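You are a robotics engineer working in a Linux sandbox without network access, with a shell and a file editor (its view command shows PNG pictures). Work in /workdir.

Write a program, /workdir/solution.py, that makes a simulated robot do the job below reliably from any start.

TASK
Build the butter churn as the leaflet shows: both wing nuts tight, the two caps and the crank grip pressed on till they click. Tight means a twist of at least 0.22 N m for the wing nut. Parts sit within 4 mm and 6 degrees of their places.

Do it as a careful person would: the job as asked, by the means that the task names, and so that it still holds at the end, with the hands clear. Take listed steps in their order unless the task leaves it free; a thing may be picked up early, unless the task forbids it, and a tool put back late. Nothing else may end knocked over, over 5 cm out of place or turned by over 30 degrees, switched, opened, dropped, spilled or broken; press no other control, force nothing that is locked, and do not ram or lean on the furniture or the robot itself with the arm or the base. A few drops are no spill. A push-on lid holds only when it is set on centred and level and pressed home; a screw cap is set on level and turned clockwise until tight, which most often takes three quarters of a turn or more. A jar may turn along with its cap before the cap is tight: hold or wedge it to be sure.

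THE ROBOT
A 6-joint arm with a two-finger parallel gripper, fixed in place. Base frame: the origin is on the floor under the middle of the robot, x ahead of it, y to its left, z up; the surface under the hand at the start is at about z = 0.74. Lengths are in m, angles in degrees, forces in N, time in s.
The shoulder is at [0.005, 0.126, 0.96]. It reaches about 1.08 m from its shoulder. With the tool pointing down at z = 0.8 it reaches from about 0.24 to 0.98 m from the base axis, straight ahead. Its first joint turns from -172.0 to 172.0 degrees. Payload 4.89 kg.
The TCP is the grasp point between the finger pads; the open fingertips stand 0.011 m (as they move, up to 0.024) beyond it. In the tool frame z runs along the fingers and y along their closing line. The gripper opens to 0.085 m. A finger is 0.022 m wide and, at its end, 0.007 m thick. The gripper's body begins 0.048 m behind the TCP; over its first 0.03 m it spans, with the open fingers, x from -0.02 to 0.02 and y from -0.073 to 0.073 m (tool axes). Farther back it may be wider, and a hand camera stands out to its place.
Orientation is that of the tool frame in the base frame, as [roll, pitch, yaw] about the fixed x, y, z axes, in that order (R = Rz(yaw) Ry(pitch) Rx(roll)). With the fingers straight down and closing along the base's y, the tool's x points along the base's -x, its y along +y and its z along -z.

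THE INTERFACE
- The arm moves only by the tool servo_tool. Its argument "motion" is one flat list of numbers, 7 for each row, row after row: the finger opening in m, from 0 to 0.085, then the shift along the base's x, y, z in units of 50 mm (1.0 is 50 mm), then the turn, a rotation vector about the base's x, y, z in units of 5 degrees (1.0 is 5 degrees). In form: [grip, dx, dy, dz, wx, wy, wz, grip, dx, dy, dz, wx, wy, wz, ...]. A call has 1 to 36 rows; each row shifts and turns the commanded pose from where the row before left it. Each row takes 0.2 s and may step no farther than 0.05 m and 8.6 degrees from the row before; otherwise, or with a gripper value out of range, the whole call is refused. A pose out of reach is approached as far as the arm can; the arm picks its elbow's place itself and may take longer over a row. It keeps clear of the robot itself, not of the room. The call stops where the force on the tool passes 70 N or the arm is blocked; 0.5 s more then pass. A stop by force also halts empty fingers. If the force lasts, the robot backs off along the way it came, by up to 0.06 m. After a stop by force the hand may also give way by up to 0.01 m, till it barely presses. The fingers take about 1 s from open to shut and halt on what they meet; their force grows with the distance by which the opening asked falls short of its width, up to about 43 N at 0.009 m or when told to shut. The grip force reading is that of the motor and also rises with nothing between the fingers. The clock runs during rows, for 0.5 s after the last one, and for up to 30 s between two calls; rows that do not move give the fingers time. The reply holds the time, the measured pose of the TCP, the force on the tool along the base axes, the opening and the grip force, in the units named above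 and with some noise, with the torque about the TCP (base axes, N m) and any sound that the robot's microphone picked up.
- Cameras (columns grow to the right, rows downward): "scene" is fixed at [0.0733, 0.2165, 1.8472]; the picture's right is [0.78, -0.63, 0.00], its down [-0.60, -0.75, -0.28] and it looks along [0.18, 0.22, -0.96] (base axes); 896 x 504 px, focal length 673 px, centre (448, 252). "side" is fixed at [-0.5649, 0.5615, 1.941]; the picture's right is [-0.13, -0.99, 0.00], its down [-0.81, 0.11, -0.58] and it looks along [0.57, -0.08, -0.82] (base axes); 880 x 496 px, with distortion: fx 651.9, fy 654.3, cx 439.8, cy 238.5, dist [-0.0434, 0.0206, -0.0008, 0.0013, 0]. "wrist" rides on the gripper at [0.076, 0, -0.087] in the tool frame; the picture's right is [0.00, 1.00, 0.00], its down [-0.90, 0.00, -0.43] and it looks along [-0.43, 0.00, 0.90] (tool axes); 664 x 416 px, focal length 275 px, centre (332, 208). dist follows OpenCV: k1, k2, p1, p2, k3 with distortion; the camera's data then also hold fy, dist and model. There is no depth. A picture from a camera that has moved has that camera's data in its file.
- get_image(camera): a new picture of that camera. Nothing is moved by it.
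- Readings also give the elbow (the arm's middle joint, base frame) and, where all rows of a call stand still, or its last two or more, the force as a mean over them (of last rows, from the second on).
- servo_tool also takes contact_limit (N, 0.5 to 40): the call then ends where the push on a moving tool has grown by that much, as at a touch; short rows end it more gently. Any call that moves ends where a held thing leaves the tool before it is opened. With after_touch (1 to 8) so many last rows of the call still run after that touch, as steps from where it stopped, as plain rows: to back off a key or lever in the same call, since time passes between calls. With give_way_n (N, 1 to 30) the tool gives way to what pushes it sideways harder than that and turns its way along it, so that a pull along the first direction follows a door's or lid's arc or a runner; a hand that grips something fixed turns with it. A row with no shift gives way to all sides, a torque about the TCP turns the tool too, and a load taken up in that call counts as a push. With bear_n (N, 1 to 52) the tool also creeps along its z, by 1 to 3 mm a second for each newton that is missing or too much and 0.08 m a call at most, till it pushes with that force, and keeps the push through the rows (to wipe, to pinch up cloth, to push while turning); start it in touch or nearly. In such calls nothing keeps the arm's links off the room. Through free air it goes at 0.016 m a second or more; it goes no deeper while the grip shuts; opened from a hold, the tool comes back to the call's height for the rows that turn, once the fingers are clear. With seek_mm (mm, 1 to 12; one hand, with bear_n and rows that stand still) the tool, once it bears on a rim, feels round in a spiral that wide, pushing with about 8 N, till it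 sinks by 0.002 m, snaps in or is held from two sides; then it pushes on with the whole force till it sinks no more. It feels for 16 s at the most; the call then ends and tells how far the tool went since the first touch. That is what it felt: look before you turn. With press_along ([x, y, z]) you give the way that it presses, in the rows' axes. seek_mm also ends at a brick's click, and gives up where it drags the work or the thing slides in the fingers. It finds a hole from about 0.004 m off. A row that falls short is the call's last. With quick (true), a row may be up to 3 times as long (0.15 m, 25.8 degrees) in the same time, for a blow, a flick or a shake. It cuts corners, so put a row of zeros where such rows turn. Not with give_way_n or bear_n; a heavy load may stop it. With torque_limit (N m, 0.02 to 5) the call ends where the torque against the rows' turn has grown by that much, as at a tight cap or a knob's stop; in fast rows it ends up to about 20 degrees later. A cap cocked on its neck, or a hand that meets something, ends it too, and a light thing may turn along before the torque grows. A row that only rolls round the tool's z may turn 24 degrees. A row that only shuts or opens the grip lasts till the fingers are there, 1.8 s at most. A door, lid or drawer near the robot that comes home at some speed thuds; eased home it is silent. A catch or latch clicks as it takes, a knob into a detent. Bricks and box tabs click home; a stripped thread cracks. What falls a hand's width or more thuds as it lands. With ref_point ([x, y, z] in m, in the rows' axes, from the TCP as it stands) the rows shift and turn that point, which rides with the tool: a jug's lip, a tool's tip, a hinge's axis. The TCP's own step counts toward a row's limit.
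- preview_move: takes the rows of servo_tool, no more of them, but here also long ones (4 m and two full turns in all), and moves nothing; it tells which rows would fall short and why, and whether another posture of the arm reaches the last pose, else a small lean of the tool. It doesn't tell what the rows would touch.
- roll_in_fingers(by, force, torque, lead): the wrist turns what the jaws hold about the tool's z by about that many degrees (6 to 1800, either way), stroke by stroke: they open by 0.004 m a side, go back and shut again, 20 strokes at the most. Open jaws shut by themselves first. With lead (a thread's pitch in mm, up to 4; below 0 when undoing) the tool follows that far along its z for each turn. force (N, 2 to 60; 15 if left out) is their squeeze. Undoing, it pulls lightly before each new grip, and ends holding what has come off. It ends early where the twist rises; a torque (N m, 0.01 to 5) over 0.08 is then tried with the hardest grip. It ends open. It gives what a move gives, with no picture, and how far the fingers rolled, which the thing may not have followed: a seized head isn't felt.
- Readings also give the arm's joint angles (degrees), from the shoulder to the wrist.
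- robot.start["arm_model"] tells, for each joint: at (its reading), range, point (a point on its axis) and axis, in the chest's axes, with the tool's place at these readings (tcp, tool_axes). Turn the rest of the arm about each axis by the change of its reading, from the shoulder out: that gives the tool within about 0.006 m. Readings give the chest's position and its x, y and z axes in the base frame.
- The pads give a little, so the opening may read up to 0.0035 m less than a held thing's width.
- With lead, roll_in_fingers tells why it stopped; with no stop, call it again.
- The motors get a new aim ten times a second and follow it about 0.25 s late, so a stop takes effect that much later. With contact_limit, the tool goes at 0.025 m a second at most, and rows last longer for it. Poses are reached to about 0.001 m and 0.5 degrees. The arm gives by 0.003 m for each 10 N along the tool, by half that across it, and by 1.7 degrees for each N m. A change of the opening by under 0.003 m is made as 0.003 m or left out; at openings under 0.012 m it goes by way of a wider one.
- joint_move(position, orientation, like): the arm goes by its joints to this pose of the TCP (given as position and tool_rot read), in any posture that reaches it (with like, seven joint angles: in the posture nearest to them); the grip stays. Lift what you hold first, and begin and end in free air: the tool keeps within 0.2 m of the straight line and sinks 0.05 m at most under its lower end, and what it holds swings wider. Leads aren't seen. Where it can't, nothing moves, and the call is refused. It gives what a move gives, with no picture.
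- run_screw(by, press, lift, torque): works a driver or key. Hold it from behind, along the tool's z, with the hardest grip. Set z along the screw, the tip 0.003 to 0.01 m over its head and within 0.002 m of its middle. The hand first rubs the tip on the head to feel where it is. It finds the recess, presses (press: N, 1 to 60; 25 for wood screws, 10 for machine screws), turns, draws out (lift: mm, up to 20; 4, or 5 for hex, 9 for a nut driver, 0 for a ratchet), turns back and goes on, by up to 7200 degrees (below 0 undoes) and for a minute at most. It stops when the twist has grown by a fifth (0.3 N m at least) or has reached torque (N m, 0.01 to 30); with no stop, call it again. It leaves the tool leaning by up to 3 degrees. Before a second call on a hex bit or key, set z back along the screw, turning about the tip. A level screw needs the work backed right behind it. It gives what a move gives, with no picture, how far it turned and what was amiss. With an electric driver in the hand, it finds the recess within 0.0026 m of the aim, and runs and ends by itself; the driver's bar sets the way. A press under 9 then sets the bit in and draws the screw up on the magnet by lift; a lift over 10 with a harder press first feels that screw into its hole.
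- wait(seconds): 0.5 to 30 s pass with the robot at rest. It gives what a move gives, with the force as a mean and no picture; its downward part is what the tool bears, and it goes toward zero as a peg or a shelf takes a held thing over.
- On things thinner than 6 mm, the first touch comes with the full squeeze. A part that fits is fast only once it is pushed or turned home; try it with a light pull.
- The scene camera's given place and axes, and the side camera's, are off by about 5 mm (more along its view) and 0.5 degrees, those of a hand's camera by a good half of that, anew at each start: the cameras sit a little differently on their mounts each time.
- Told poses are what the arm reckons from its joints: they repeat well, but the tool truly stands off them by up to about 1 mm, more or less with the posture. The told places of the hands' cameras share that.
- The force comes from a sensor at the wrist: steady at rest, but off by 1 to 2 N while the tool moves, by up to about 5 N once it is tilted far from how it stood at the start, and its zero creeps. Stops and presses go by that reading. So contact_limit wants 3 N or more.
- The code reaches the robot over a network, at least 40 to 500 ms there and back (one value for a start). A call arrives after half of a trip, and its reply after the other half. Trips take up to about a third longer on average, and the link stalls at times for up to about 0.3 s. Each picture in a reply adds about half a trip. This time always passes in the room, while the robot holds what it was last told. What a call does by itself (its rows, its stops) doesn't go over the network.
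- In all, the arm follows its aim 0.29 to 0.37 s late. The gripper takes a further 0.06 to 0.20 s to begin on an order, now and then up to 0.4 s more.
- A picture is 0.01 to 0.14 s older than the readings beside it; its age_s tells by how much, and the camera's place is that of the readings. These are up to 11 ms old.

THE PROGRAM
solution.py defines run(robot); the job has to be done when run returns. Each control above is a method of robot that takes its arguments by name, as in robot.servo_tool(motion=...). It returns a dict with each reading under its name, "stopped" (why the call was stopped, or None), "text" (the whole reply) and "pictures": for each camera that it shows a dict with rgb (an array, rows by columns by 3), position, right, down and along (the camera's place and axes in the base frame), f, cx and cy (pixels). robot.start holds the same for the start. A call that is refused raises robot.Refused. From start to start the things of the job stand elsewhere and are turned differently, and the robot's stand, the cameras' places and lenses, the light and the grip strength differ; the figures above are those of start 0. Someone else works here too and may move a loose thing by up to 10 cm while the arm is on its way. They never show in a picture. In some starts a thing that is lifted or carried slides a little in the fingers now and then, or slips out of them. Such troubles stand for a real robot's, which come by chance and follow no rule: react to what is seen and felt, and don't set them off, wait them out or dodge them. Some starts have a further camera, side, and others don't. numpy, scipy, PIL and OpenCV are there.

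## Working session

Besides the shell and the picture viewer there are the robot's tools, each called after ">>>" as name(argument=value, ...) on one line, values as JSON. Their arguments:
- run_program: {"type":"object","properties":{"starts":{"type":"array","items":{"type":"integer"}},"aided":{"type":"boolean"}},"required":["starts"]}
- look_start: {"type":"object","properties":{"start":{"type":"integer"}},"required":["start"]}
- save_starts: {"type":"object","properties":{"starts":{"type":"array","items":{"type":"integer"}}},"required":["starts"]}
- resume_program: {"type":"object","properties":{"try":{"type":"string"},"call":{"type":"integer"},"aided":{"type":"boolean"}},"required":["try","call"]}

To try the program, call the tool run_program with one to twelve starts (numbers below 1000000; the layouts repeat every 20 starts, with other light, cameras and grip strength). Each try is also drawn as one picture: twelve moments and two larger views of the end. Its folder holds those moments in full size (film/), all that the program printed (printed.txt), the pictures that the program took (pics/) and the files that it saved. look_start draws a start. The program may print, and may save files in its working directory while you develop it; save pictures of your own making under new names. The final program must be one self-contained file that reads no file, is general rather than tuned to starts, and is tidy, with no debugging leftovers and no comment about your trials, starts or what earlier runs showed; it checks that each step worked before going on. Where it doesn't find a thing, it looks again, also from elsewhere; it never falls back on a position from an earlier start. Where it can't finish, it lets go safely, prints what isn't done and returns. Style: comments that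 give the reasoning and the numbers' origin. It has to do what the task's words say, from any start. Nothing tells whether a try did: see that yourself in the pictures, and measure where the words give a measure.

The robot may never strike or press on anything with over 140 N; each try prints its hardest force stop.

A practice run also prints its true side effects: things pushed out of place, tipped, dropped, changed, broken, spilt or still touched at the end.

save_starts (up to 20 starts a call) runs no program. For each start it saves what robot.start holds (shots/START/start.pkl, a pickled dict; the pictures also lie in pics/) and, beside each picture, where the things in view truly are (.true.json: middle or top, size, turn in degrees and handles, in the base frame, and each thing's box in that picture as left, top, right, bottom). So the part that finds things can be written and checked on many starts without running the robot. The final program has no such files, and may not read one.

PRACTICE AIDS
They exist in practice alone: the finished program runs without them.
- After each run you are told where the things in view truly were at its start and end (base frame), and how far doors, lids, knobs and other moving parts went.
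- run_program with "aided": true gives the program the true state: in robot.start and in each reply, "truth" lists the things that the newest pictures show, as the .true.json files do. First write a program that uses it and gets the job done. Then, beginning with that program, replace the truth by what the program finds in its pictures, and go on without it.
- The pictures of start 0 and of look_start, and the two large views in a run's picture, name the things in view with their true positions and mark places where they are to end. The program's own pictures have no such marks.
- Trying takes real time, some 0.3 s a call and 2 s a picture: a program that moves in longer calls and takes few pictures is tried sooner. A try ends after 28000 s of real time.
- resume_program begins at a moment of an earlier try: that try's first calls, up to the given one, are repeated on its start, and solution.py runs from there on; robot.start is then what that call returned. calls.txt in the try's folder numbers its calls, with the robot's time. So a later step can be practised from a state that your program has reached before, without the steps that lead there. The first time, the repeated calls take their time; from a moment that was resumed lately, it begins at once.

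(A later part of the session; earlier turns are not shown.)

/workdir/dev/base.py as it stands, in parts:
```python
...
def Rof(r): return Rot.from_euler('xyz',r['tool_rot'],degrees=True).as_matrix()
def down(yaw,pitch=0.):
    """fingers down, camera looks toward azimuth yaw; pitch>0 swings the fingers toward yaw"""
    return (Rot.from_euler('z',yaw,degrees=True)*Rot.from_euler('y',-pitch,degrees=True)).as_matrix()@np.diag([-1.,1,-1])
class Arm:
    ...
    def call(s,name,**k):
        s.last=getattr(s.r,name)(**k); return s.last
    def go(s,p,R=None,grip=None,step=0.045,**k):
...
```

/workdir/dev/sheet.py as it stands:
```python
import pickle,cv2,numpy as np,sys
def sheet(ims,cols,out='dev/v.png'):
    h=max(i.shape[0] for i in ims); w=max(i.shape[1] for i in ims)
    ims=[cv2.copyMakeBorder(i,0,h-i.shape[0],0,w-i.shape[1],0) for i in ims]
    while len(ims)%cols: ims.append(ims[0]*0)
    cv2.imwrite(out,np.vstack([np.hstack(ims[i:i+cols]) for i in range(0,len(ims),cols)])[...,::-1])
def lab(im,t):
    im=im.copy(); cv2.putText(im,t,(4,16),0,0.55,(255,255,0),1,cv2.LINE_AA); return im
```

View /workdir/dev/v.png

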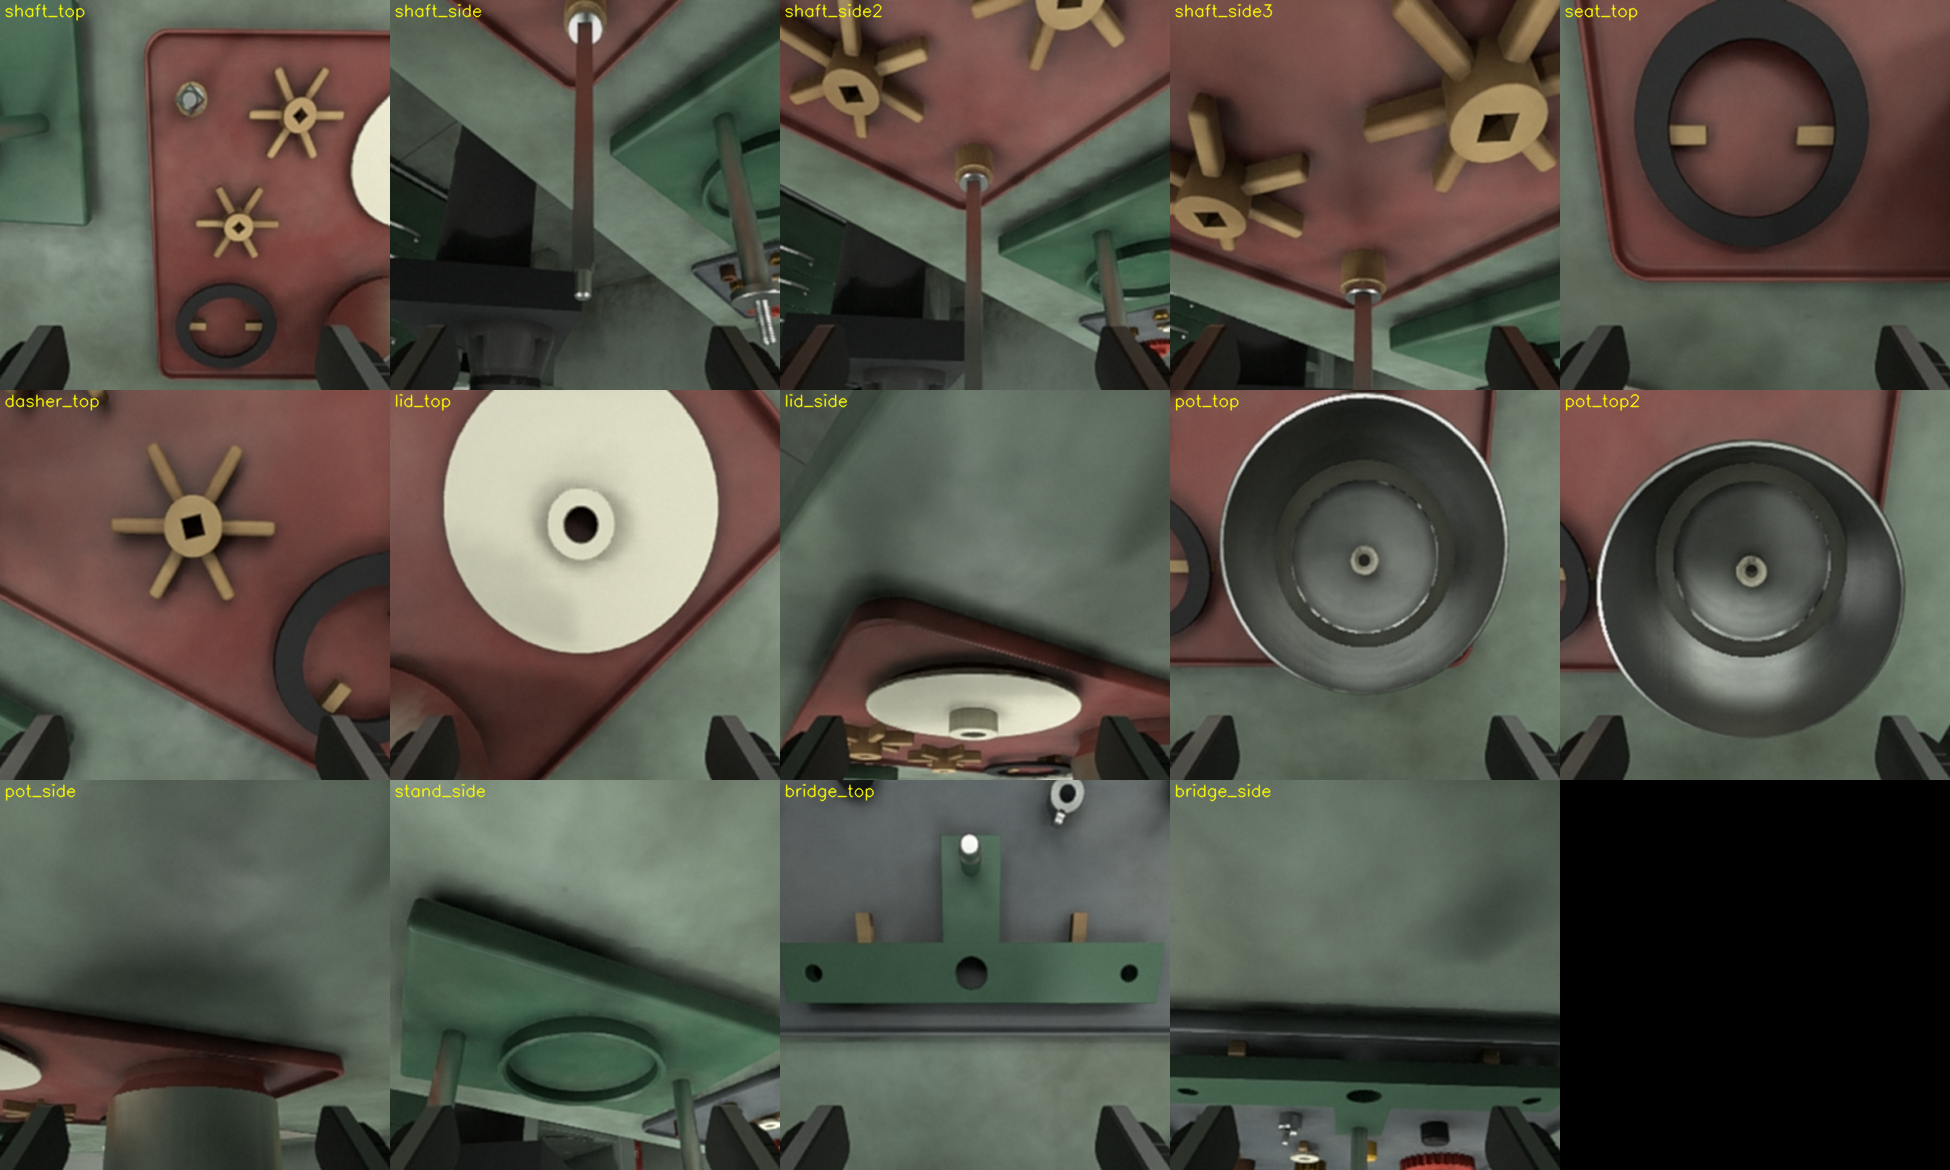

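```bash
cd /workdir; python3 - <<'E'
import sys; sys.path.insert(0,'dev')
from base import *
from sheet import *
for s in [0,1,2,5,9]:
    d=pickle.load(open(f'shots/{s}/start.pkl','rb')); c=d['pictures']['wrist']; R=Rof(d)
    print(np.round(R.T@(c['position']-d['position']),4),np.round(R.T@np.array([c['right'],c['down'],c['along']]).T,4).T.tolist())
P=pickle.load(open('runs/003_start0/pics.pkl','rb'))
A=[];B=[]
for n,(c,d) in P.items():
    R=Rof(d); A.append(R.T@(c['position']-d['position'])); B.append(R.T@np.array([c['right'],c['down'],c['along']]).T)
print(np.mean(A,0),np.std(A,0),np.mean(B,0),np.std(B,0))
print(P['gear_top'][0]['position'],P['gear_top'][0]['along'],P['gear_top'][0]['f'])
ims=[]
for s in range(12):
    d=pickle.load(open(f'shots/{s}/start.pkl','rb')); im=d['pictures']['wrist']['rgb'][200:]
    im=(255*(im/255.)**0.6).astype(np.uint8)
    ims.append(lab(im,str(s)))
sheet(ims,3)
E
```

```text
[ 0.0776  0.0005 -0.0861] [[0.0002, 1.0, 0.0013], [-0.9027, 0.0007, -0.4303], [-0.4303, -0.0011, 0.9027]]
[ 0.0754  0.0006 -0.0861] [[-0.0005, 1.0, -0.0022], [-0.9032, -0.0014, -0.4292], [-0.4292, 0.0018, 0.9032]]
[ 0.0762 -0.0008 -0.0861] [[0.0011, 1.0, 0.0007], [-0.9024, 0.0013, -0.4309], [-0.4309, -0.0002, 0.9024]]
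[ 0.0756 -0.0015 -0.0859] [[-0.0005, 1.0, 0.0004], [-0.9026, -0.0003, -0.4304], [-0.4304, -0.0005, 0.9026]]
[ 0.0771  0.0009 -0.0858] [[0.0013, 1.0, -0.0008], [-0.9023, 0.0009, -0.4313], [-0.4313, 0.0013, 0.9023]]
[ 0.07683329  0.00095349 -0.08613094] [0.00033968 0.00017296 0.000256  ] [[ 3.22243201e-04 -9.03158043e-01 -4.29338150e-01]
 [ 1.00001660e+00  3.02034973e-04  1.51802866e-04]
 [-1.26233475e-05 -4.29298163e-01  9.03164847e-01]] [[5.16947677e-04 1.86721359e-04 3.93020044e-04]
 [3.13743048e-05 5.60192148e-04 5.73764240e-04]
 [6.10653178e-04 3.91328306e-04 1.93155317e-04]]
[0.402  0.1538 0.8932] [ 0.2406  0.2548 -0.9366] 275.4
```

View /workdir/dev/v.png

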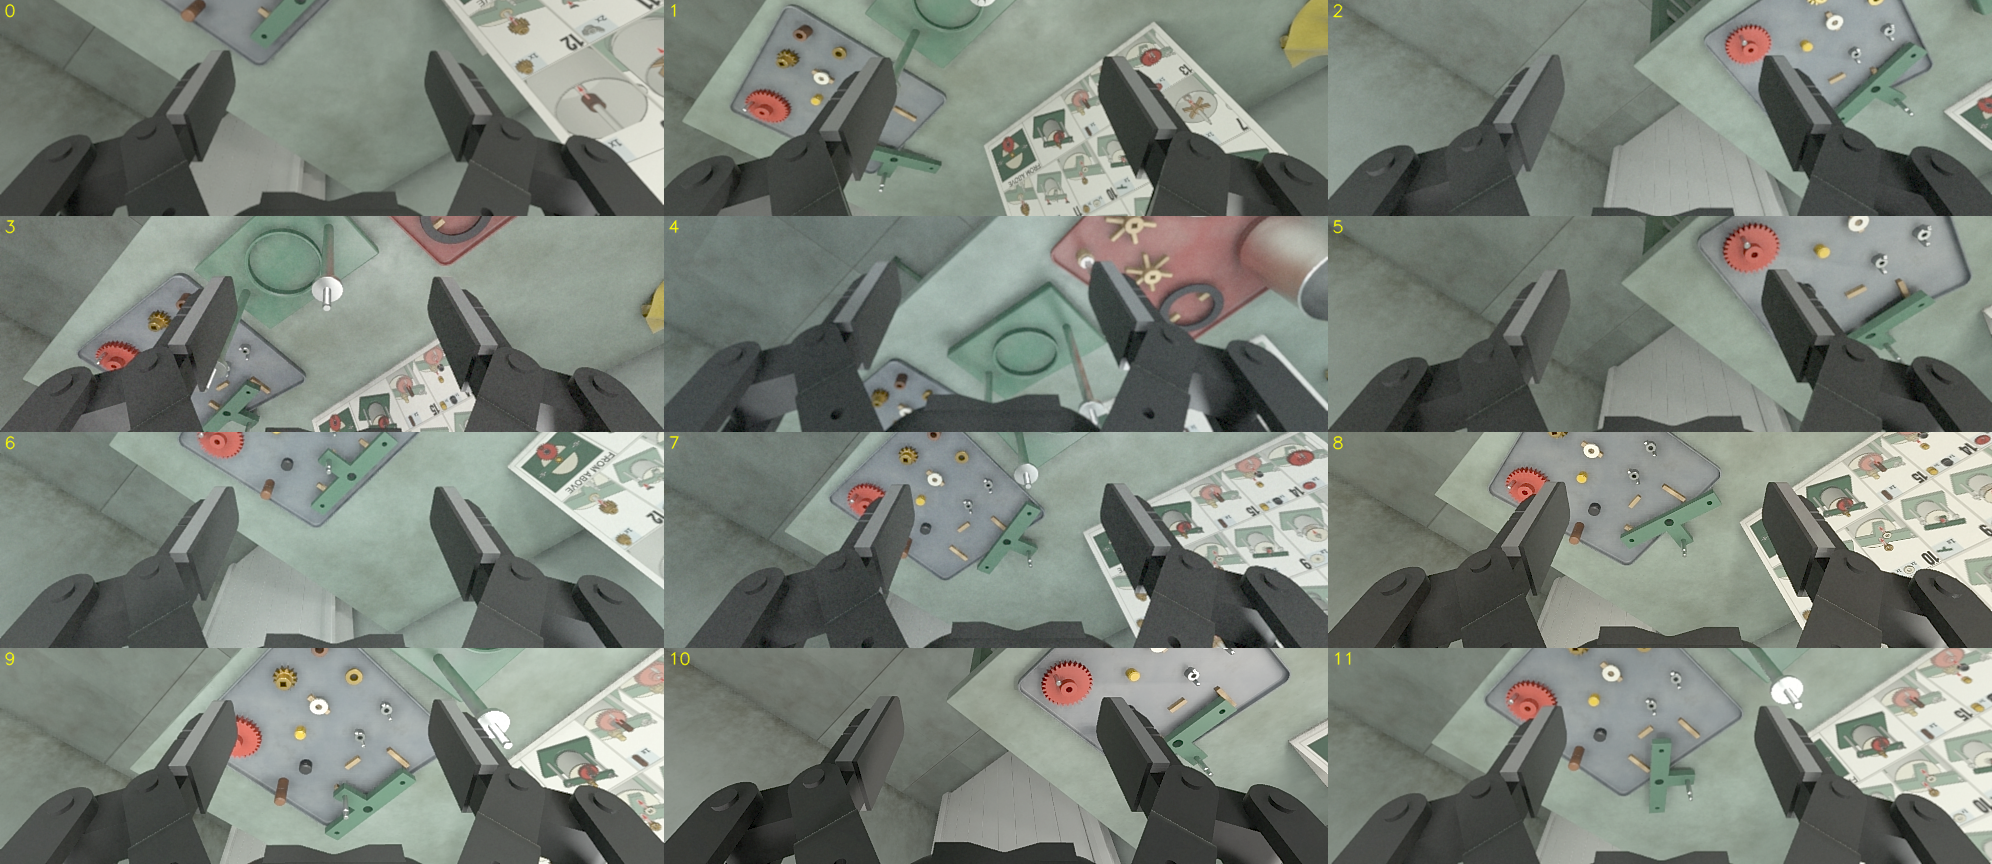

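```bash
cd /workdir; python3 - <<'E'
import sys; sys.path.insert(0,'dev')
from base import *
np.set_printoptions(precision=2,suppress=True,linewidth=150)
a=np.radians(25.43)
N=np.array([[0,1,0],[-np.cos(a),0,-np.sin(a)],[-np.sin(a),0,np.cos(a)]]).T
P={}
for r in ['002','003','004']: P.update({r+k:v for k,v in pickle.load(open(f'runs/{r}_start0/pics.pkl','rb')).items()})
A=[];b=[]
for i,(n,(c,d)) in enumerate(P.items()):
    C=np.array([c['right'],c['down'],c['along']]).T; R=C@N.T
    e=(c['position']-d['position']-R@np.array([0.076,0,-0.087]))*1000
    if i%3==0: print(n.ljust(16),e,R.T@e,Rot.from_matrix(R@Rof(d).T).as_rotvec(degrees=True),d['tool_rot'],np.array(d['position']))
    A.append(np.hstack([R,np.eye(3)]));b.append(e)
A=np.vstack(A);b=np.hstack(b);x=np.linalg.lstsq(A,b,rcond=None)[0];print(x,np.std(A@x-b))
E
```

```text
002leaf          [-1.29  0.32 -1.33] [1.34 1.06 0.8 ] [ 0.02 -0.05  0.01] [180.0, 27.9, -141.2] [0.42 0.63 0.98]
002leaf02        [-0.68 -0.09 -1.34] [1.15 0.35 0.91] [-0.09 -0.02 -0.04] [179.8, 28.2, -141.3] [0.6  0.6  0.97]
002leaf12        [-1.09 -0.1  -1.33] [1.44 0.6  0.74] [ 0.04 -0.04  0.05] [180.0, 28.0, -141.3] [0.4  0.78 0.91]
002leaf22        [-1.    0.57 -1.67] [1.16 1.07 1.27] [ 0.01 -0.04  0.03] [-179.8, 27.9, -141.5] [0.54 0.55 0.86]
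002B             [-1.54  0.17 -1.09] [0.76 1.21 1.25] [-0.08 -0.07 -0.02] [179.7, -10.1, -134.9] [0.47 0.2  0.97]
003spacer_top    [-1.06  0.32 -0.88] [0.4  1.   0.92] [-0.02 -0.04  0.  ] [179.7, -5.0, -132.6] [0.4  0.25 0.8 ]
003cap_top       [-0.99  0.2  -0.93] [0.44 0.87 0.97] [-0.04  0.01 -0.02] [-179.9, -5.0, -132.8] [0.55 0.22 0.8 ]
003nut2_top      [-1.32  0.06 -1.07] [0.76 1.01 1.15] [-0.02 -0.08  0.05] [179.9, -5.2, -133.3] [0.55 0.32 0.8 ]
003gear_obl      [-1.11  0.19 -1.41] [1.32 0.94 0.8 ] [-0.03 -0.01  0.07] [179.8, 35.1, -133.2] [0.43 0.13 0.82]
003grip_obl      [-1.16  0.55 -1.13] [0.96 1.22 0.71] [-0.06 -0.01  0.02] [180.0, 34.6, -132.8] [0.56 0.14 0.82]
003B_side1       [-0.85  0.33 -0.88] [-0.04  0.43  1.19] [ 0.01 -0.   -0.04] [179.6, 39.9, -50.2] [0.55 0.11 0.82]
003stand_low     [-1.18  0.34 -1.18] [0.38 1.17 1.18] [-0.04 -0.03 -0.02] [180.0, -0.2, -124.2] [0.3  0.46 0.83]
003stand_side    [-0.93  0.57 -1.25] [1.01 1.09 0.74] [0.02 0.   0.  ] [179.6, 51.9, -124.1] [0.28 0.34 1.  ]
003shaft_side3   [-0.96  0.38 -1.31] [1.16 1.   0.66] [-0.01  0.02  0.04] [179.5, 51.4, -123.7] [0.25 0.37 1.02]
003dasher_top    [-0.96  0.38 -1.31] [1.16 1.   0.66] [-0.01  0.02  0.04] [179.5, 51.4, -123.7] [0.25 0.37 1.02]
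003pot_top       [-0.96  0.38 -1.31] [1.16 1.   0.66] [-0.01  0.02  0.04] [179.5, 51.4, -123.7] [0.25 0.37 1.02]
004shaft_side    [-0.91  0.46 -1.12] [ 1.19 -0.81  0.46] [-0.08 -0.02  0.08] [-179.6, 40.2, 100.4] [0.1  0.52 0.94]
004seat_top      [-1.24  0.09 -1.1 ] [0.47 1.1  1.15] [0.03 0.01 0.01] [179.9, -5.2, -121.1] [0.21 0.76 0.83]
004lid_side      [-1.21  0.34 -1.17] [1.68 0.35 0.12] [-0.01 -0.01  0.  ] [-179.7, 39.8, -179.9] [-0.13  0.64  0.79]
004pot_side      [-1.21  0.67 -1.21] [ 1.78  0.45 -0.07] [-0.09 -0.07  0.02] [-179.9, 44.9, 170.0] [-0.09  0.8   0.8 ]
004bridge_side   [-1.36  0.32 -1.18] [ 0.16 -1.24  1.33] [-0.1   0.02  0.04] [-179.7, 34.9, 50.4] [0.64 0.34 0.8 ]
[ 0.33 -0.02  0.34 -1.01  0.39 -0.74] 0.1644135681692516
```

```bash
cd /workdir; cat dev/base.py > solution.py; cat >> solution.py <<'E'
def run(robot):
    np.set_printoptions(precision=2,suppress=True)
    a=Arm(robot); pics={}
    def snap(n):
        r=robot.get_image(camera='wrist')
        if not pics: print(r.keys())
        pics[n]=(r['pictures']['wrist'],{k:v for k,v in (r if 'position' in r else a.last).items() if k not in('pictures','truth')})
    def e(yaw): return np.array([np.cos(np.radians(yaw)),np.sin(np.radians(yaw)),0])
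    Z=np.array([0,0,1.])
    st=[t for t in robot.start['truth'] if t['name']=='churn stand'][0]
    S=np.array([*st['centre'][:2],0]); y0=st['yaw']+90
    a.go([*a.p[:2],1.0]); a.go(S+Z*0.99,down(y0))
    for d in [-135,-90,-45,0,45,90,135]:
        a.go(S+Z*0.99,down(y0+d)); snap(f'spin{d}')
    for d,p in [(90,20),(90,-20),(0,-20),(0,20),(-90,20),(-90,-20)]:
        R=down(y0+d,p); a.go(S+Z*0.99+e(y0+d)*(0.076-0.28*np.tan(np.radians(p+12))),R); snap(f'tilt{d}_{p}')
    T=S+e(y0)*0.135
    a.go(T+Z*0.99,down(y0+90))
    def err(p,R): return (a.p-p)*1000,Rot.from_matrix(a.R@R.T).as_rotvec(degrees=True)
    R=down(y0+90)
    for p in [T+Z*0.9,T+Z*0.85+[0.01,0,0],T+Z*0.82]:
        for i in range(5):
            a.go(p,R); print(i,*err(p,R),a.last['clock'])
        a.call('wait',seconds=1); print('w',*err(p,R))
        a.call('servo_tool',motion=[0.085,0,0,0,0,0,0]); print('z',*err(p,R))
    p0=a.p
    for i in range(10):
        a.call('servo_tool',motion=[0.085,0.004*(1 if i<5 else -1),0,0,0,0,0]); print('step',*err(p0,R))
    for g in [0.085,0.06,0.045,0.03,0.02,0.01,0.0]:
        a.go(T+Z*0.775,R,grip=g); a.call('servo_tool',motion=[g,0,0,0,0,0,0]*2); snap(f'g{g}')
        w=a.last['gripper_width']; gf=a.last['gripper_force']
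        a.go(T+Z*0.745,contact_limit=4,step=0.003); z1=a.p[2]; f1=a.last['ft_force']; t=a.last['text']
        a.call('wait',seconds=0.5); print(g,w,gf,z1,f1,a.p[2],a.last['ft_force'],a.last['gripper_width'])
    print(t)
    a.go(a.p+Z*0.2)
    pickle.dump(pics,open('pics.pkl','wb'))
E
```

```text
(no output)
```

>>> run_program(starts=[0], aided=true)

```text
start 0: the program ran to its end; ended at 108 s after 96 calls; force stops 0; side effects: none; picture: runs/005_start0/film.png
truly, at the start (base frame, m): churn stand middle [0.273, 0.418, 0.83], turned -34.0 degrees; rubber seat middle [0.174, 0.703, 0.754], turned -31.0 degrees; churn pot middle [0.042, 0.778, 0.796], turned -31.0 degrees; square shaft middle [0.098, 0.51, 0.83], turned -31.0 degrees; wooden dasher middle [0.035, 0.56, 0.754], turned -31.0 degrees; wooden dasher middle [0.114, 0.613, 0.754], turned -31.0 degrees; wooden spacer middle [0.359, 0.209, 0.754], turned -43.0 degrees; splash lid middle [-0.044, 0.642, 0.754], turned -31.0 degrees; churn bridge middle [0.587, 0.285, 0.777], turned -43.0 degrees; flanged bush middle [0.403, 0.256, 0.75], turned -43.0 degrees; small gear middle [0.41, 0.161, 0.756], turned -43.0 degrees; thrust washer middle [0.454, 0.209, 0.754], turned -43.0 degrees; crank wheel middle [0.519, 0.08, 0.761], turned -43.0 degrees; wing nut middle [0.458, 0.308, 0.753], turned 27.0 degrees; wing nut middle [0.51, 0.273, 0.753], turned 27.0 degrees; shaft cap middle [0.506, 0.181, 0.751], turned -43.0 degrees
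truly, at the end (base frame, m): churn stand middle [0.273, 0.418, 0.83], turned -34.0 degrees; rubber seat middle [0.174, 0.703, 0.754], turned -31.0 degrees; churn pot middle [0.042, 0.778, 0.796], turned -31.0 degrees; square shaft middle [0.098, 0.51, 0.83], turned -31.0 degrees; wooden dasher middle [0.035, 0.56, 0.754], turned -31.0 degrees; wooden dasher middle [0.114, 0.613, 0.754], turned -31.0 degrees; wooden spacer middle [0.359, 0.209, 0.754], turned -43.0 degrees; splash lid middle [-0.044, 0.642, 0.754], turned -31.0 degrees; churn bridge middle [0.587, 0.285, 0.777], turned -43.0 degrees; flanged bush middle [0.403, 0.256, 0.75], turned -43.0 degrees; small gear middle [0.41, 0.161, 0.756], turned -43.0 degrees; thrust washer middle [0.454, 0.209, 0.754], turned -43.0 degrees; crank wheel middle [0.519, 0.08, 0.761], turned -43.0 degrees; wing nut middle [0.458, 0.308, 0.753], turned 27.0 degrees; wing nut middle [0.51, 0.273, 0.753], turned 27.0 degrees; shaft cap middle [0.506, 0.181, 0.751], turned -43.0 degrees
dict_keys(['stopped', 'text', 'taken', 'truth', 'pictures'])
0 [0.31 0.08 0.  ] [ 0.  -0.  -0.2] 40.1
1 [-0.99 -0.42 -0.1 ] [ 0.08 -0.06  0.3 ] 41.0
2 [-0.09  0.58 -0.1 ] [ 0.08 -0.06 -0.3 ] 41.9
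3 [ 0.81 -0.02  0.  ] [ 0.08 -0.06  0.3 ] 42.7
4 [-0.49 -0.32  0.2 ] [ 0.08 -0.06 -0.3 ] 43.6
w [-0.69 -0.12  0.1 ] [ 0.08 -0.06 -0.3 ]
z [-0.69 -0.12  0.1 ] [ 0.08 -0.06 -0.3 ]
0 [-0.29 -0.12  0.  ] [-0.33  0.22  0.2 ] 47.0
1 [0.51 0.48 0.1 ] [ 0.17 -0.11  0.2 ] 47.9
2 [-0.19 -0.22  0.  ] [ 0.17 -0.11 -0.3 ] 48.7
3 [-0.19 -0.12 -0.1 ] [-0.25  0.17  0.2 ] 49.6
4 [-0.29 -0.32  0.1 ] [ 0.17 -0.11 -0.3 ] 50.4
w [-0.19 -0.22  0.  ] [ 0.17 -0.11 -0.3 ]
z [-0.19 -0.22  0.  ] [ 0.17 -0.11 -0.3 ]
0 [ 0.41 -0.32  0.2 ] [-0.25  0.17  0.3 ] 53.7
1 [ 0.51 -0.52  0.4 ] [ 0.17 -0.11 -0.3 ] 54.6
2 [-0.49  0.28 -1.  ] [ 0.17 -0.11  0.3 ] 55.4
3 [-0.29  0.38  0.1 ] [-0.25  0.17 -0.3 ] 56.3
4 [ 0.61 -0.42  0.1 ] [ 0.17 -0.11  0.3 ] 57.1
w [ 0.51 -0.42  0.  ] [ 0.17 -0.11  0.3 ]
z [ 0.51 -0.42  0.  ] [ 0.17 -0.11  0.2 ]
step [0. 0. 0.] [ 0.17 -0.11  0.3 ]
step [0.5 1.1 0. ] [ 0.17 -0.11  0.3 ]
step [0.5 1.1 0. ] [ 0.17 -0.11  0.3 ]
step [0.5 1.1 0. ] [ 0.17 -0.11  0.3 ]
step [1.3 0.2 0.1] [ 0.17 -0.11  0.2 ]
step [1.2 0.3 0.2] [ 0.17 -0.11  0.3 ]
step [0.5 0.9 0.1] [ 0.17 -0.11  0.3 ]
step [0.5 0.8 0.1] [ 0.17 -0.11  0.2 ]
step [0.5 0.8 0.1] [ 0.17 -0.11  0.3 ]
step [-0.2  0.1  0.2] [ 0.17 -0.11  0.3 ]
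0.085 0.0851 0.1 0.7597 [1.0, 0.5, 0.3] 0.7597 [0.8, 0.5, -0.1] 0.0851
0.06 0.06 0.0 0.7589 [0.1, 0.0, 0.9] 0.7589 [0.2, -0.1, 0.7] 0.06
0.045 0.0453 0.1 0.7617 [0.0, -0.5, 0.1] 0.7617 [0.3, -0.3, 0.0] 0.0453
0.03 0.0299 0.0 0.7633 [0.3, 0.1, 0.7] 0.7633 [-0.1, -0.3, 0.1] 0.0299
0.02 0.02 0.1 0.7639 [-0.1, 0.0, 0.5] 0.7639 [-0.3, 0.3, 0.4] 0.02
0.01 0.0099 0.1 0.764 [0.2, -0.1, 0.5] 0.764 [0.4, 0.1, 0.4] 0.0099
0.0 0.0 32.1 0.7638 [-0.1, -0.6, 0.8] 0.7638 [0.2, -0.1, 0.4] 0.0
clock: 105.7
position: [0.3481, 0.5296, 0.7638]
tool_rot: [179.5, 0.0, -33.7]
ft_force: [-0.1, -0.6, 0.8]
ft_torque: [0.03, -0.01, 0.0]
gripper_width: 0.0
gripper_force: 32.5
joint angles: [48.6, 34.6, 0.0, 106.0, 140.2, 90.1, -97.6]
elbow: [0.2141, 0.1861, 1.3101]
joints allow a turn about the tool's z of: [270.0, -70.0]
chest position: [-0.0, -0.0001, 0.9599]
chest axes: [[1.0, 0.0, 0.0], [0.0, 1.0, 0.0], [0.0, 0.0, 1.0]]
stopped in row 6: the force on the tool changed by as much as was asked; the commanded pose now lies on the row's line, as far along as the tool got
```

```bash
cd /workdir; cat dev/base.py > solution.py; cat >> solution.py <<'E'
def run(robot):
    rng=np.random.default_rng(0); log=[]
    p=np.array(robot.start['position']); R=Rof(robot.start)
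    def rows(tag,L):
        nonlocal p,R
        m=[]
        for d,w in L:
            m+=[0.085,*(np.array(d)/50),*(np.array(w)/5)]; p=p+np.array(d)/1000; R=Rot.from_rotvec(w,degrees=True).as_matrix()@R
        r=robot.servo_tool(motion=[float(x) for x in m])
        log.append((tag,L,p.copy(),R.copy(),np.array(r['position']),Rof(r),r['joint angles']))
    z=np.zeros(3)
    rows('init',[([-10,10,-8],[0,0,7])]*5)
    def big(a,b): return rng.uniform(a,b,3)*rng.choice([-1,1],3)
    for i in range(8):
        d,w=big(6,12),big(2,4); rows('all',[(d,w)]); rows('all',[(-d+big(0,1),-w+big(0,.5))])
    for i in range(6):
        d=big(6,12); rows('tr',[(d,z)]); rows('tr',[(-d+big(0,1),z)])
    for i in range(6):
        d,w=big(3,4),big(1.2,1.5); rows('back',[(d,w),(z,z),(-d+big(0,.5),-w+big(0,.2))])
    for ax in range(3):
        for i in range(12): rows(f'x{ax}',[(np.eye(3)[ax]*0.25*(1 if i<8 else -1),z)])
    for ax in range(3):
        for i in range(8): rows(f'w{ax}',[(z,np.eye(3)[ax]*0.13)])
    for i in range(4): rows('dn',[([0,0,-3],z)]*4)
    pickle.dump(log,open('log.pkl','wb'))
E
```

```text
(no output)
```

>>> run_program(starts=[0], aided=true)

```text
start 0: the program ran to its end; ended at 90 s after 99 calls; force stops 0; side effects: none; picture: runs/006_start0/film.png
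truly, at the start (base frame, m): churn stand middle [0.273, 0.418, 0.83], turned -34.0 degrees; rubber seat middle [0.174, 0.703, 0.754], turned -31.0 degrees; churn pot middle [0.042, 0.778, 0.796], turned -31.0 degrees; square shaft middle [0.098, 0.51, 0.83], turned -31.0 degrees; wooden dasher middle [0.035, 0.56, 0.754], turned -31.0 degrees; wooden dasher middle [0.114, 0.613, 0.754], turned -31.0 degrees; wooden spacer middle [0.359, 0.209, 0.754], turned -43.0 degrees; splash lid middle [-0.044, 0.642, 0.754], turned -31.0 degrees; churn bridge middle [0.587, 0.285, 0.777], turned -43.0 degrees; flanged bush middle [0.403, 0.256, 0.75], turned -43.0 degrees; small gear middle [0.41, 0.161, 0.756], turned -43.0 degrees; thrust washer middle [0.454, 0.209, 0.754], turned -43.0 degrees; crank wheel middle [0.519, 0.08, 0.761], turned -43.0 degrees; wing nut middle [0.458, 0.308, 0.753], turned 27.0 degrees; wing nut middle [0.51, 0.273, 0.753], turned 27.0 degrees; shaft cap middle [0.506, 0.181, 0.751], turned -43.0 degrees
truly, at the end (base frame, m): churn stand middle [0.273, 0.418, 0.83], turned -34.0 degrees; rubber seat middle [0.174, 0.703, 0.754], turned -31.0 degrees; churn pot middle [0.042, 0.778, 0.796], turned -31.0 degrees; square shaft middle [0.098, 0.51, 0.83], turned -31.0 degrees; wooden dasher middle [0.035, 0.56, 0.754], turned -31.0 degrees; wooden dasher middle [0.114, 0.613, 0.754], turned -31.0 degrees; wooden spacer middle [0.359, 0.209, 0.754], turned -43.0 degrees; splash lid middle [-0.044, 0.642, 0.754], turned -31.0 degrees; churn bridge middle [0.587, 0.285, 0.777], turned -43.0 degrees; flanged bush middle [0.403, 0.256, 0.75], turned -43.0 degrees; small gear middle [0.41, 0.161, 0.756], turned -43.0 degrees; thrust washer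 middle [0.454, 0.209, 0.754], turned -43.0 degrees; crank wheel middle [0.519, 0.08, 0.761], turned -43.0 degrees; wing nut middle [0.458, 0.308, 0.753], turned 27.0 degrees; wing nut middle [0.51, 0.273, 0.753], turned 27.0 degrees; shaft cap middle [0.506, 0.181, 0.751], turned -43.0 degrees
```

```bash
cd /workdir; python3 - <<'E'
import sys,glob; sys.path.insert(0,'dev')
from base import *
np.set_printoptions(precision=2,suppress=True,linewidth=150,floatmode='fixed',sign=' ')
L=pickle.load(open(sorted(glob.glob('runs/*/log.pkl'))[-1],'rb'))
pm=None
for i,(tag,rows,p,R,m,Rm,q) in enumerate(L):
    print(tag,(m-p)*1000,Rot.from_matrix(Rm@R.T).as_rotvec(degrees=True), (m-pm)*1000 if tag[0] in 'x' else '')
    pm=m
E
```

```text
init [-0.20  0.10  0.60] [-0.30 -0.09 -0.10] 
all [-0.08  0.12  0.55] [-0.03 -0.26 -0.28] 
all [ 0.14 -0.32  0.30] [-0.01 -0.09 -0.22] 
all [-0.07  0.22  0.17] [-0.10  0.04 -0.07] 
all [-0.25  0.20 -0.05] [ 0.04 -0.36  0.13] 
all [-0.36 -0.26  0.34] [ 0.15 -0.13  0.06] 
all [-0.06  0.53  0.07] [-0.18  0.01  0.15] 
all [-0.37 -0.08  0.47] [ 0.05  0.04 -0.15] 
all [-0.24  0.12 -0.20] [ 0.23  0.00  0.04] 
all [ 0.21 -0.05  0.80] [ 0.08 -0.17  0.21] 
all [ 0.16  0.55  0.08] [-0.07 -0.10 -0.15] 
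all [-0.27  0.25  0.57] [-0.01 -0.08 -0.11] 
all [ 0.54  0.07  0.62] [ 0.14  0.03 -0.08] 
all [-0.10 -0.13  0.63] [ 0.18  0.08 -0.08] 
all [ 0.07  0.32  0.88] [ 0.11 -0.18  0.05] 
all [-0.46 -0.13 -0.46] [-0.23 -0.00  0.19] 
all [ 0.16 -0.30  0.46] [ 0.04 -0.11 -0.03] 
tr [-0.28  0.44 -0.00] [-0.10 -0.08 -0.13] 
tr [-0.31  0.21  0.52] [-0.05 -0.17 -0.03] 
tr [-0.43 -0.14 -0.09] [-0.10 -0.08 -0.03] 
tr [-0.15 -0.13  0.20] [-0.05 -0.17 -0.03] 
tr [-0.41  0.63 -0.25] [-0.05 -0.17 -0.03] 
tr [ 0.22 -0.11  0.31] [-0.10 -0.08 -0.03] 
tr [-0.61  0.29  0.21] [-0.10 -0.08 -0.03] 
tr [-0.35 -0.37  0.29] [-0.02 -0.03 -0.03] 
tr [-0.49  0.24  0.33] [-0.18 -0.14 -0.03] 
tr [-0.32  0.03 -0.02] [-0.02 -0.03 -0.03] 
tr [ 0.81  0.37 -0.07] [-0.10 -0.08 -0.03] 
tr [-0.34 -0.04  0.17] [-0.05 -0.17 -0.03] 
back [-0.10  0.21 -0.00] [ 0.08  0.17  0.19] 
back [-0.08  0.26  0.68] [ 0.22  0.08  0.08] 
back [ 0.18  0.35  0.68] [ 0.12 -0.15 -0.14] 
back [-0.06  0.05 -0.33] [ 0.25  0.02  0.14] 
back [-0.85 -0.10 -0.05] [-0.07 -0.19  0.07] 
back [ 0.08 -0.04  0.73] [ 0.01  0.01  0.26] 
x0 [ 0.13  0.06  0.53] [ 0.01  0.01  0.26] [ 0.30  0.10 -0.20]
x0 [-0.22  0.06  0.53] [ 0.01  0.01  0.26] [-0.10  0.00  0.00]
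x0 [-0.37  0.06  0.53] [ 0.01  0.01  0.26] [ 0.10  0.00  0.00]
x0 [-0.72  0.06  0.53] [ 0.01  0.01  0.26] [-0.10  0.00  0.00]
x0 [-0.97  0.06  0.53] [ 0.01  0.01  0.26] [ 0.00  0.00  0.00]
x0 [-1.12  0.06  0.53] [ 0.01  0.01  0.26] [ 0.10  0.00  0.00]
x0 [-0.67 -0.44  0.43] [ 0.01  0.01  0.26] [ 0.70 -0.50 -0.10]
x0 [-0.22  0.46  0.43] [ 0.01  0.01  0.26] [ 0.70  0.90  0.00]
x0 [-0.07  0.46  0.53] [ 0.01  0.01  0.26] [-0.10  0.00  0.10]
x0 [ 0.18  0.46  0.53] [ 0.01  0.01  0.26] [ 0.00  0.00  0.00]
x0 [-1.07  0.16  0.43] [ 0.06 -0.07  0.26] [-1.50 -0.30 -0.10]
x0 [-0.82  0.16  0.43] [ 0.01  0.01  0.26] [ 0.00  0.00  0.00]
x1 [-0.82 -0.09  0.43] [ 0.01  0.01  0.26] [ 0.00  0.00  0.00]
x1 [-0.82 -0.34  0.43] [ 0.01  0.01  0.26] [ 0.00  0.00  0.00]
x1 [-0.12  0.31  0.23] [ 0.01  0.01  0.26] [ 0.70  0.90 -0.20]
x1 [-0.12  0.06  0.33] [ 0.01  0.01  0.26] [ 0.00  0.00  0.10]
x1 [-0.12 -0.19  0.33] [ 0.01  0.01  0.26] [ 0.00  0.00  0.00]
x1 [-0.12 -0.44  0.33] [ 0.01  0.01  0.26] [ 0.00  0.00  0.00]
x1 [-0.12 -0.69  0.33] [ 0.01  0.01  0.26] [ 0.00  0.00  0.00]
x1 [-0.82 -0.44  0.53] [ 0.01  0.01  0.26] [-0.70  0.50  0.20]
x1 [-0.72 -0.19  0.53] [ 0.01  0.01  0.26] [ 0.10  0.00  0.00]
x1 [-0.72  0.06  0.53] [ 0.01  0.01  0.26] [ 0.00  0.00  0.00]
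x1 [-0.02 -0.39  0.63] [ 0.01  0.01  0.26] [ 0.70 -0.70  0.10]
x1 [-0.12 -0.14  0.53] [ 0.01  0.01  0.26] [-0.10  0.00 -0.10]
x2 [-0.02 -0.14  0.38] [ 0.01  0.01  0.26] [ 0.10  0.00  0.10]
x2 [-0.12 -0.14  0.03] [ 0.01  0.01  0.26] [-0.10  0.00 -0.10]
x2 [-0.12 -0.14 -0.12] [ 0.01  0.01  0.26] [ 0.00  0.00  0.10]
x2 [-0.12 -0.04 -0.37] [ 0.01  0.01  0.26] [ 0.00  0.10  0.00]
x2 [ 0.08  0.06  0.38] [ 0.01  0.01  0.26] [ 0.20  0.10  1.00]
x2 [ 0.08 -0.04  0.13] [ 0.01  0.01  0.26] [ 0.00 -0.10  0.00]
x2 [ 0.08 -0.04 -0.12] [ 0.01  0.01  0.26] [ 0.00  0.00  0.00]
x2 [ 0.08 -0.04 -0.37] [ 0.01  0.01  0.26] [ 0.00  0.00  0.00]
x2 [ 0.08 -0.04 -0.12] [ 0.01  0.01  0.26] [ 0.00  0.00  0.00]
x2 [ 0.08 -0.04  0.13] [ 0.01  0.01  0.26] [ 0.00  0.00  0.00]
x2 [ 0.08 -0.04  0.38] [ 0.01  0.01  0.26] [ 0.00  0.00  0.00]
x2 [ 0.08 -0.04  0.63] [ 0.01  0.01  0.26] [ 0.00  0.00  0.00]
w0 [ 0.08 -0.04  0.63] [-0.12  0.01  0.26] 
w0 [ 0.08 -0.04  0.63] [-0.25  0.01  0.26] 
w0 [ 0.08 -0.04  0.63] [-0.38  0.01  0.26] 
w0 [-0.02 -0.24  0.73] [ 0.21  0.03  0.27] 
w0 [ 0.08 -0.14  0.63] [ 0.08  0.03  0.27] 
w0 [ 0.08 -0.14  0.63] [-0.05  0.03  0.27] 
w0 [ 0.08 -0.14  0.63] [-0.18  0.03  0.27] 
w0 [ 0.08 -0.14  0.63] [-0.31  0.03  0.27] 
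w1 [ 0.08 -0.14  0.63] [-0.31 -0.10  0.27] 
w1 [-0.02 -0.04  0.63] [-0.02  0.22  0.28] 
w1 [ 0.08 -0.24  0.63] [-0.02  0.09  0.28] 
w1 [ 0.08 -0.24  0.63] [-0.02 -0.04  0.28] 
w1 [ 0.08 -0.24  0.63] [-0.02 -0.17  0.28] 
w1 [ 0.08 -0.24  0.63] [-0.02 -0.30  0.28] 
w1 [-0.22  0.06 -0.37] [-0.12  0.23  0.28] 
w1 [-0.32 -0.04 -0.27] [-0.12  0.10  0.28] 
w2 [-0.32 -0.04 -0.27] [-0.12  0.10  0.15] 
w2 [-0.32 -0.04 -0.27] [-0.12  0.10  0.02] 
w2 [-0.32 -0.04 -0.27] [-0.12  0.10 -0.11] 
w2 [-0.32 -0.04 -0.27] [-0.12  0.10 -0.24] 
w2 [-0.32 -0.04 -0.27] [-0.12  0.10  0.13] 
w2 [-0.32 -0.04 -0.27] [-0.12  0.10  0.00] 
w2 [-0.32 -0.04 -0.27] [-0.12  0.10 -0.13] 
w2 [-0.32 -0.04 -0.27] [-0.12  0.10 -0.26] 
dn [-0.32 -0.14  0.33] [-0.12  0.10 -0.26] 
dn [-0.52 -0.04 -0.27] [-0.12  0.10 -0.26] 
dn [-0.42  0.06  0.03] [-0.12  0.10 -0.26] 
dn [-0.82 -0.34  0.23] [-0.12  0.10 -0.26] 
```

```bash
cd /workdir; cat > dev/meas.py <<'E'
import sys; sys.path.insert(0,'dev')
from base import *
from sheet import *
from scipy.optimize import least_squares
from scipy.ndimage import map_coordinates
np.set_printoptions(precision=2,suppress=True,linewidth=150)
_a=np.radians(25.43)
NOM=np.array([[0,1,0],[-np.cos(_a),0,-np.sin(_a)],[-np.sin(_a),0,np.cos(_a)]]).T
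def rv(w): return Rot.from_rotvec(w,degrees=True).as_matrix()
class View:
    def __init__(s,c,d,usecam=False):
        s.rgb=c['rgb']; s.im=cv2.GaussianBlur(c['rgb'].astype(np.float32),(0,0),0.7)
        s.R=np.array([c['right'],c['down'],c['along']]).T@NOM.T; s.R=Rot.from_matrix(s.R).as_matrix()
        s.p=np.array(d['position'])*1000
        if usecam: s.p=c['position']*1000-s.R@[76.33,0,-86.66]-[-1.01,.39,-.74]
        s.f=c['f']; s.c=np.array([c['cx'],c['cy']])
    def cam(s,h):
        return s.p+s.R@(np.array([76,0,-87.])+h[:3]), s.R@rv(h[3:6])@NOM
    def proj(s,P,h):
        C,R=s.cam(h); q=(P-C)@R
        return q[:,:2]/q[:,2:]*s.f*(1+(h[6]/100 if len(h)>6 else 0))+s.c-0.5
def circ(r,z,x=0,y=0,n=None,a0=0,a1=360):
    n=n or 48; a=np.radians(np.linspace(a0,a1,n,endpoint=False))
    return np.c_[x+r*np.cos(a),y+r*np.sin(a),0*a+z],np.c_[-np.sin(a),np.cos(a),0*a]
def line(A,B,n=16,m=0.08):
    A=np.array(A,float);B=np.array(B,float);t=np.linspace(m,1-m,n)[:,None]
    return A+(B-A)*t,np.tile((B-A)/np.linalg.norm(B-A),(n,1))
def poly(V,z,n=12,m=0.1):
    return cat([line([*V[i],z],[*V[(i+1)%len(V)],z],n,m) for i in range(len(V))])
def rect(w,h,z,x=0,y=0,n=12,m=0.1): return poly(np.array([[-w,-h],[w,-h],[w,h],[-w,h]])/2+[x,y],z,n,m)
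def cat(L): return np.vstack([l[0] for l in L]),np.vstack([l[1] for l in L])
def sil(r,z0,z1,C,x=0,y=0,n=10):
    d=C[:2]-[x,y]; D=np.linalg.norm(d); a=np.arctan2(d[1],d[0]); b=np.arccos(min(r/D,0.999))
    return cat([line([x+r*np.cos(a+s*b),y+r*np.sin(a+s*b),z0],[x+r*np.cos(a+s*b),y+r*np.sin(a+s*b),z1],n) for s in(1,-1)])
def near(r,z,C,x=0,y=0,n=24,half=70):
    d=C[:2]-[x,y]; a=np.degrees(np.arctan2(d[1],d[0])); return circ(r,z,x,y,n,a-half,a+half)
def far(r,z,C,x=0,y=0,n=24,half=70):
    d=C[:2]-[x,y]; a=np.degrees(np.arctan2(d[1],d[0]))+180; return circ(r,z,x,y,n,a-half,a+half)
def search(im,uv,nn,L):
    t=np.arange(-L-1,L+1.01,0.5); tt=np.c_[-nn[:,1],nn[:,0]]; pr=0
    for k in(-1,0,1):
        q=(uv[:,None]+nn[:,None]*t[None,:,None]+k*0.7*tt[:,None]).astype(np.float32)
        pr=pr+np.stack([map_coordinates(im[...,c],[q[...,1],q[...,0]],order=1,mode='nearest') for c in range(3)],-1)/3
    g=np.linalg.norm(pr[:,2:]-pr[:,:-2],axis=2); t=t[1:-1]
    sc=g*np.exp(-.5*(t/(L*.8))**2); pk=np.zeros_like(g,bool); pk[:,1:-1]=(g[:,1:-1]>=g[:,2:])&(g[:,1:-1]>=g[:,:-2])
    i=np.clip(np.argmax(sc*pk,1),1,len(t)-2); r=np.arange(len(i)); a,b,c=g[r,i-1],g[r,i],g[r,i+1]
    return t[i]+0.25*(a-c)/np.minimum(a-2*b+c,-1e-6),b*pk[r,i]
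def fit(model,views,par,free,h,freeh=(),Ls=(8,5,3,2,2),draw=None,gmin=3,quiet=False):
    par=dict(par); h=np.array(h,float); free=free.split(); freeh=list(freeh)
    def un(x):
        p=dict(par); p.update(zip(free,x)); hh=h.copy(); hh[freeh]=x[len(free):]; return p,hh
    def pts(v,p,hh):
        Rz=rv([0,0,p.get('yaw',0)])@rv([p.get('rx',0),p.get('ry',0),0]); o=np.array([p['x'],p['y'],p['z']]); C=Rz.T@(v.cam(hh)[0]-o)
        P,T=cat(model(p,C)); return P@Rz.T+o,T@Rz.T
    x=np.r_[[par[k] for k in free],h[freeh]]
    for L in Ls:
        p,hh=un(x); obs=[]
        for v in views:
            P,T=pts(v,p,hh); uv=v.proj(P,hh); t=v.proj(P+T*.1,hh)-uv; t/=np.linalg.norm(t,axis=1)[:,None]; nn=np.c_[t[:,1],-t[:,0]]
            d,g=search(v.im,uv,nn,L); ok=(g>gmin)&(uv[:,0]>3)&(uv[:,0]<660)&(uv[:,1]>3)&(uv[:,1]<380)&((uv[:,1]<243)|(abs(uv[:,0]-332)<85))
            obs.append((uv+nn*d[:,None],nn,ok,np.sqrt(np.minimum(g,20)/20)))
        def res(x):
            p,hh=un(x); return np.concatenate([(((v.proj(pts(v,p,hh)[0],hh)-o)*nn).sum(1)*w)[ok] for v,(o,nn,ok,w) in zip(views,obs)])
        r=least_squares(res,x,loss='cauchy',f_scale=max(0.2,L/10),max_nfev=15); x=r.x
    p,hh=un(x); sd=np.sqrt(np.diag(np.linalg.pinv(r.jac.T@r.jac)))*0.25
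    if not quiet: print(' '.join(f'{k}={v:.2f}({s:.2f})' for k,v,s in zip(free+[f'h{i}' for i in freeh],x,sd)),'| med',round(np.median(abs(r.fun)),3),len(r.fun))
    if draw is not None:
        for v in views[:draw[1]]:
            uv=v.proj(pts(v,p,hh)[0],hh); lo=np.clip(uv.min(0)-8,0,[640,400]).astype(int); hi=np.clip(uv.max(0)+8,lo+10,[664,416]).astype(int); s=draw[2]/max(hi-lo)
            im=cv2.resize((255*(v.rgb[lo[1]:hi[1],lo[0]:hi[0]]/255)**.7).astype(np.uint8),None,fx=s,fy=s,interpolation=cv2.INTER_CUBIC)
            for q in (uv-lo+.5)*s-.5: cv2.circle(im,(int(q[0]*16),int(q[1]*16)),12,(0,255,255),-1,cv2.LINE_AA,4)
            draw[0].append(im)
    return p,hh
PP={}
for r in ['002','003','004','005']: PP.update({r[2]+k:v for k,v in pickle.load(open(f'runs/{r}_start0/pics.pkl','rb')).items()})
def V(names,usecam=False): return [View(*PP[n],usecam) for n in names.split()]
E
cat > dev/m1.py <<'E'
from meas import *
def stand(p,C):
    L=[circ(p['ri'],p['zr']),circ(p['ro'],p['zr']),far(p['ri'],p['zb'],C,half=50),rect(p['w'],p['d'],p['zb'],n=20)]
    for s in(1,-1): L+=[far(p['rc'],p['zc'],C,s*p['px'],half=100),near(p['rc'],p['zc']-p['tc'],C,s*p['px'],half=60),sil(p['rp'],p['zb']+20,p['zc']-50,C,s*p['px'])]
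    return L
par=dict(x=273,y=418,z=740,yaw=-34,ri=52,ro=56,zr=24,zb=14,w=228,d=158,px=87,rc=15,zc=156,tc=3,rp=7)
spin=' '.join(f'5spin{d}' for d in [-135,-90,-45,0,45,90,135]); tilt=' '.join(k for k in PP if k.startswith('5tilt'))
D=[]
p,h=fit(stand,V(spin+' '+tilt),par,'x y yaw',np.zeros(6),range(6),Ls=(10,8,6))
p,h=fit(stand,V(spin+' '+tilt),p,'x y yaw ri ro zr zb w d px rc zc tc rp',h,range(6),Ls=(8,6,5,4,3,2,2),draw=(D,13,480))
fit(stand,V(spin+' '+tilt,True),p,'x y yaw ri ro zr zb w d px rc zc tc rp',h,range(6),Ls=(2,2))
sheet(D[::2][:6],3)
E
time python3 dev/m1.py
```

```text
x=272.85(0.01) y=417.08(0.01) yaw=-34.80(0.03) h0=2.48(0.05) h1=1.20(0.08) h2=-2.18(0.04) h3=-0.00(0.01) h4=-0.31(0.01) h5=0.13(0.03) | med 1.181 4160
x=272.89(0.01) y=417.07(0.01) yaw=-34.62(0.03) ri=52.68(0.11) ro=52.80(0.11) zr=31.08(0.21) zb=20.61(0.19) w=230.95(0.48) d=155.74(0.32) px=84.96(0.18) rc=14.58(0.04) zc=156.66(0.45) tc=1.04(0.10) rp=6.71(0.02) h0=-0.25(0.16) h1=0.57(0.06) h2=-1.26(0.83) h3=-0.09(0.01) h4=-0.03(0.01) h5=-0.04(0.03) | med 0.255 4036
x=272.92(0.01) y=416.93(0.01) yaw=-34.52(0.02) ri=52.72(0.10) ro=52.84(0.10) zr=30.75(0.21) zb=20.16(0.19) w=231.20(0.45) d=155.86(0.30) px=85.00(0.16) rc=14.59(0.03) zc=156.37(0.42) tc=1.13(0.09) rp=6.71(0.02) h0=-0.06(0.15) h1=0.57(0.06) h2=-1.03(0.78) h3=-0.08(0.01) h4=-0.04(0.01) h5=-0.11(0.02) | med 0.244 4035
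real	0m16.230s
user	0m27.124s
sys	0m0.336s
```

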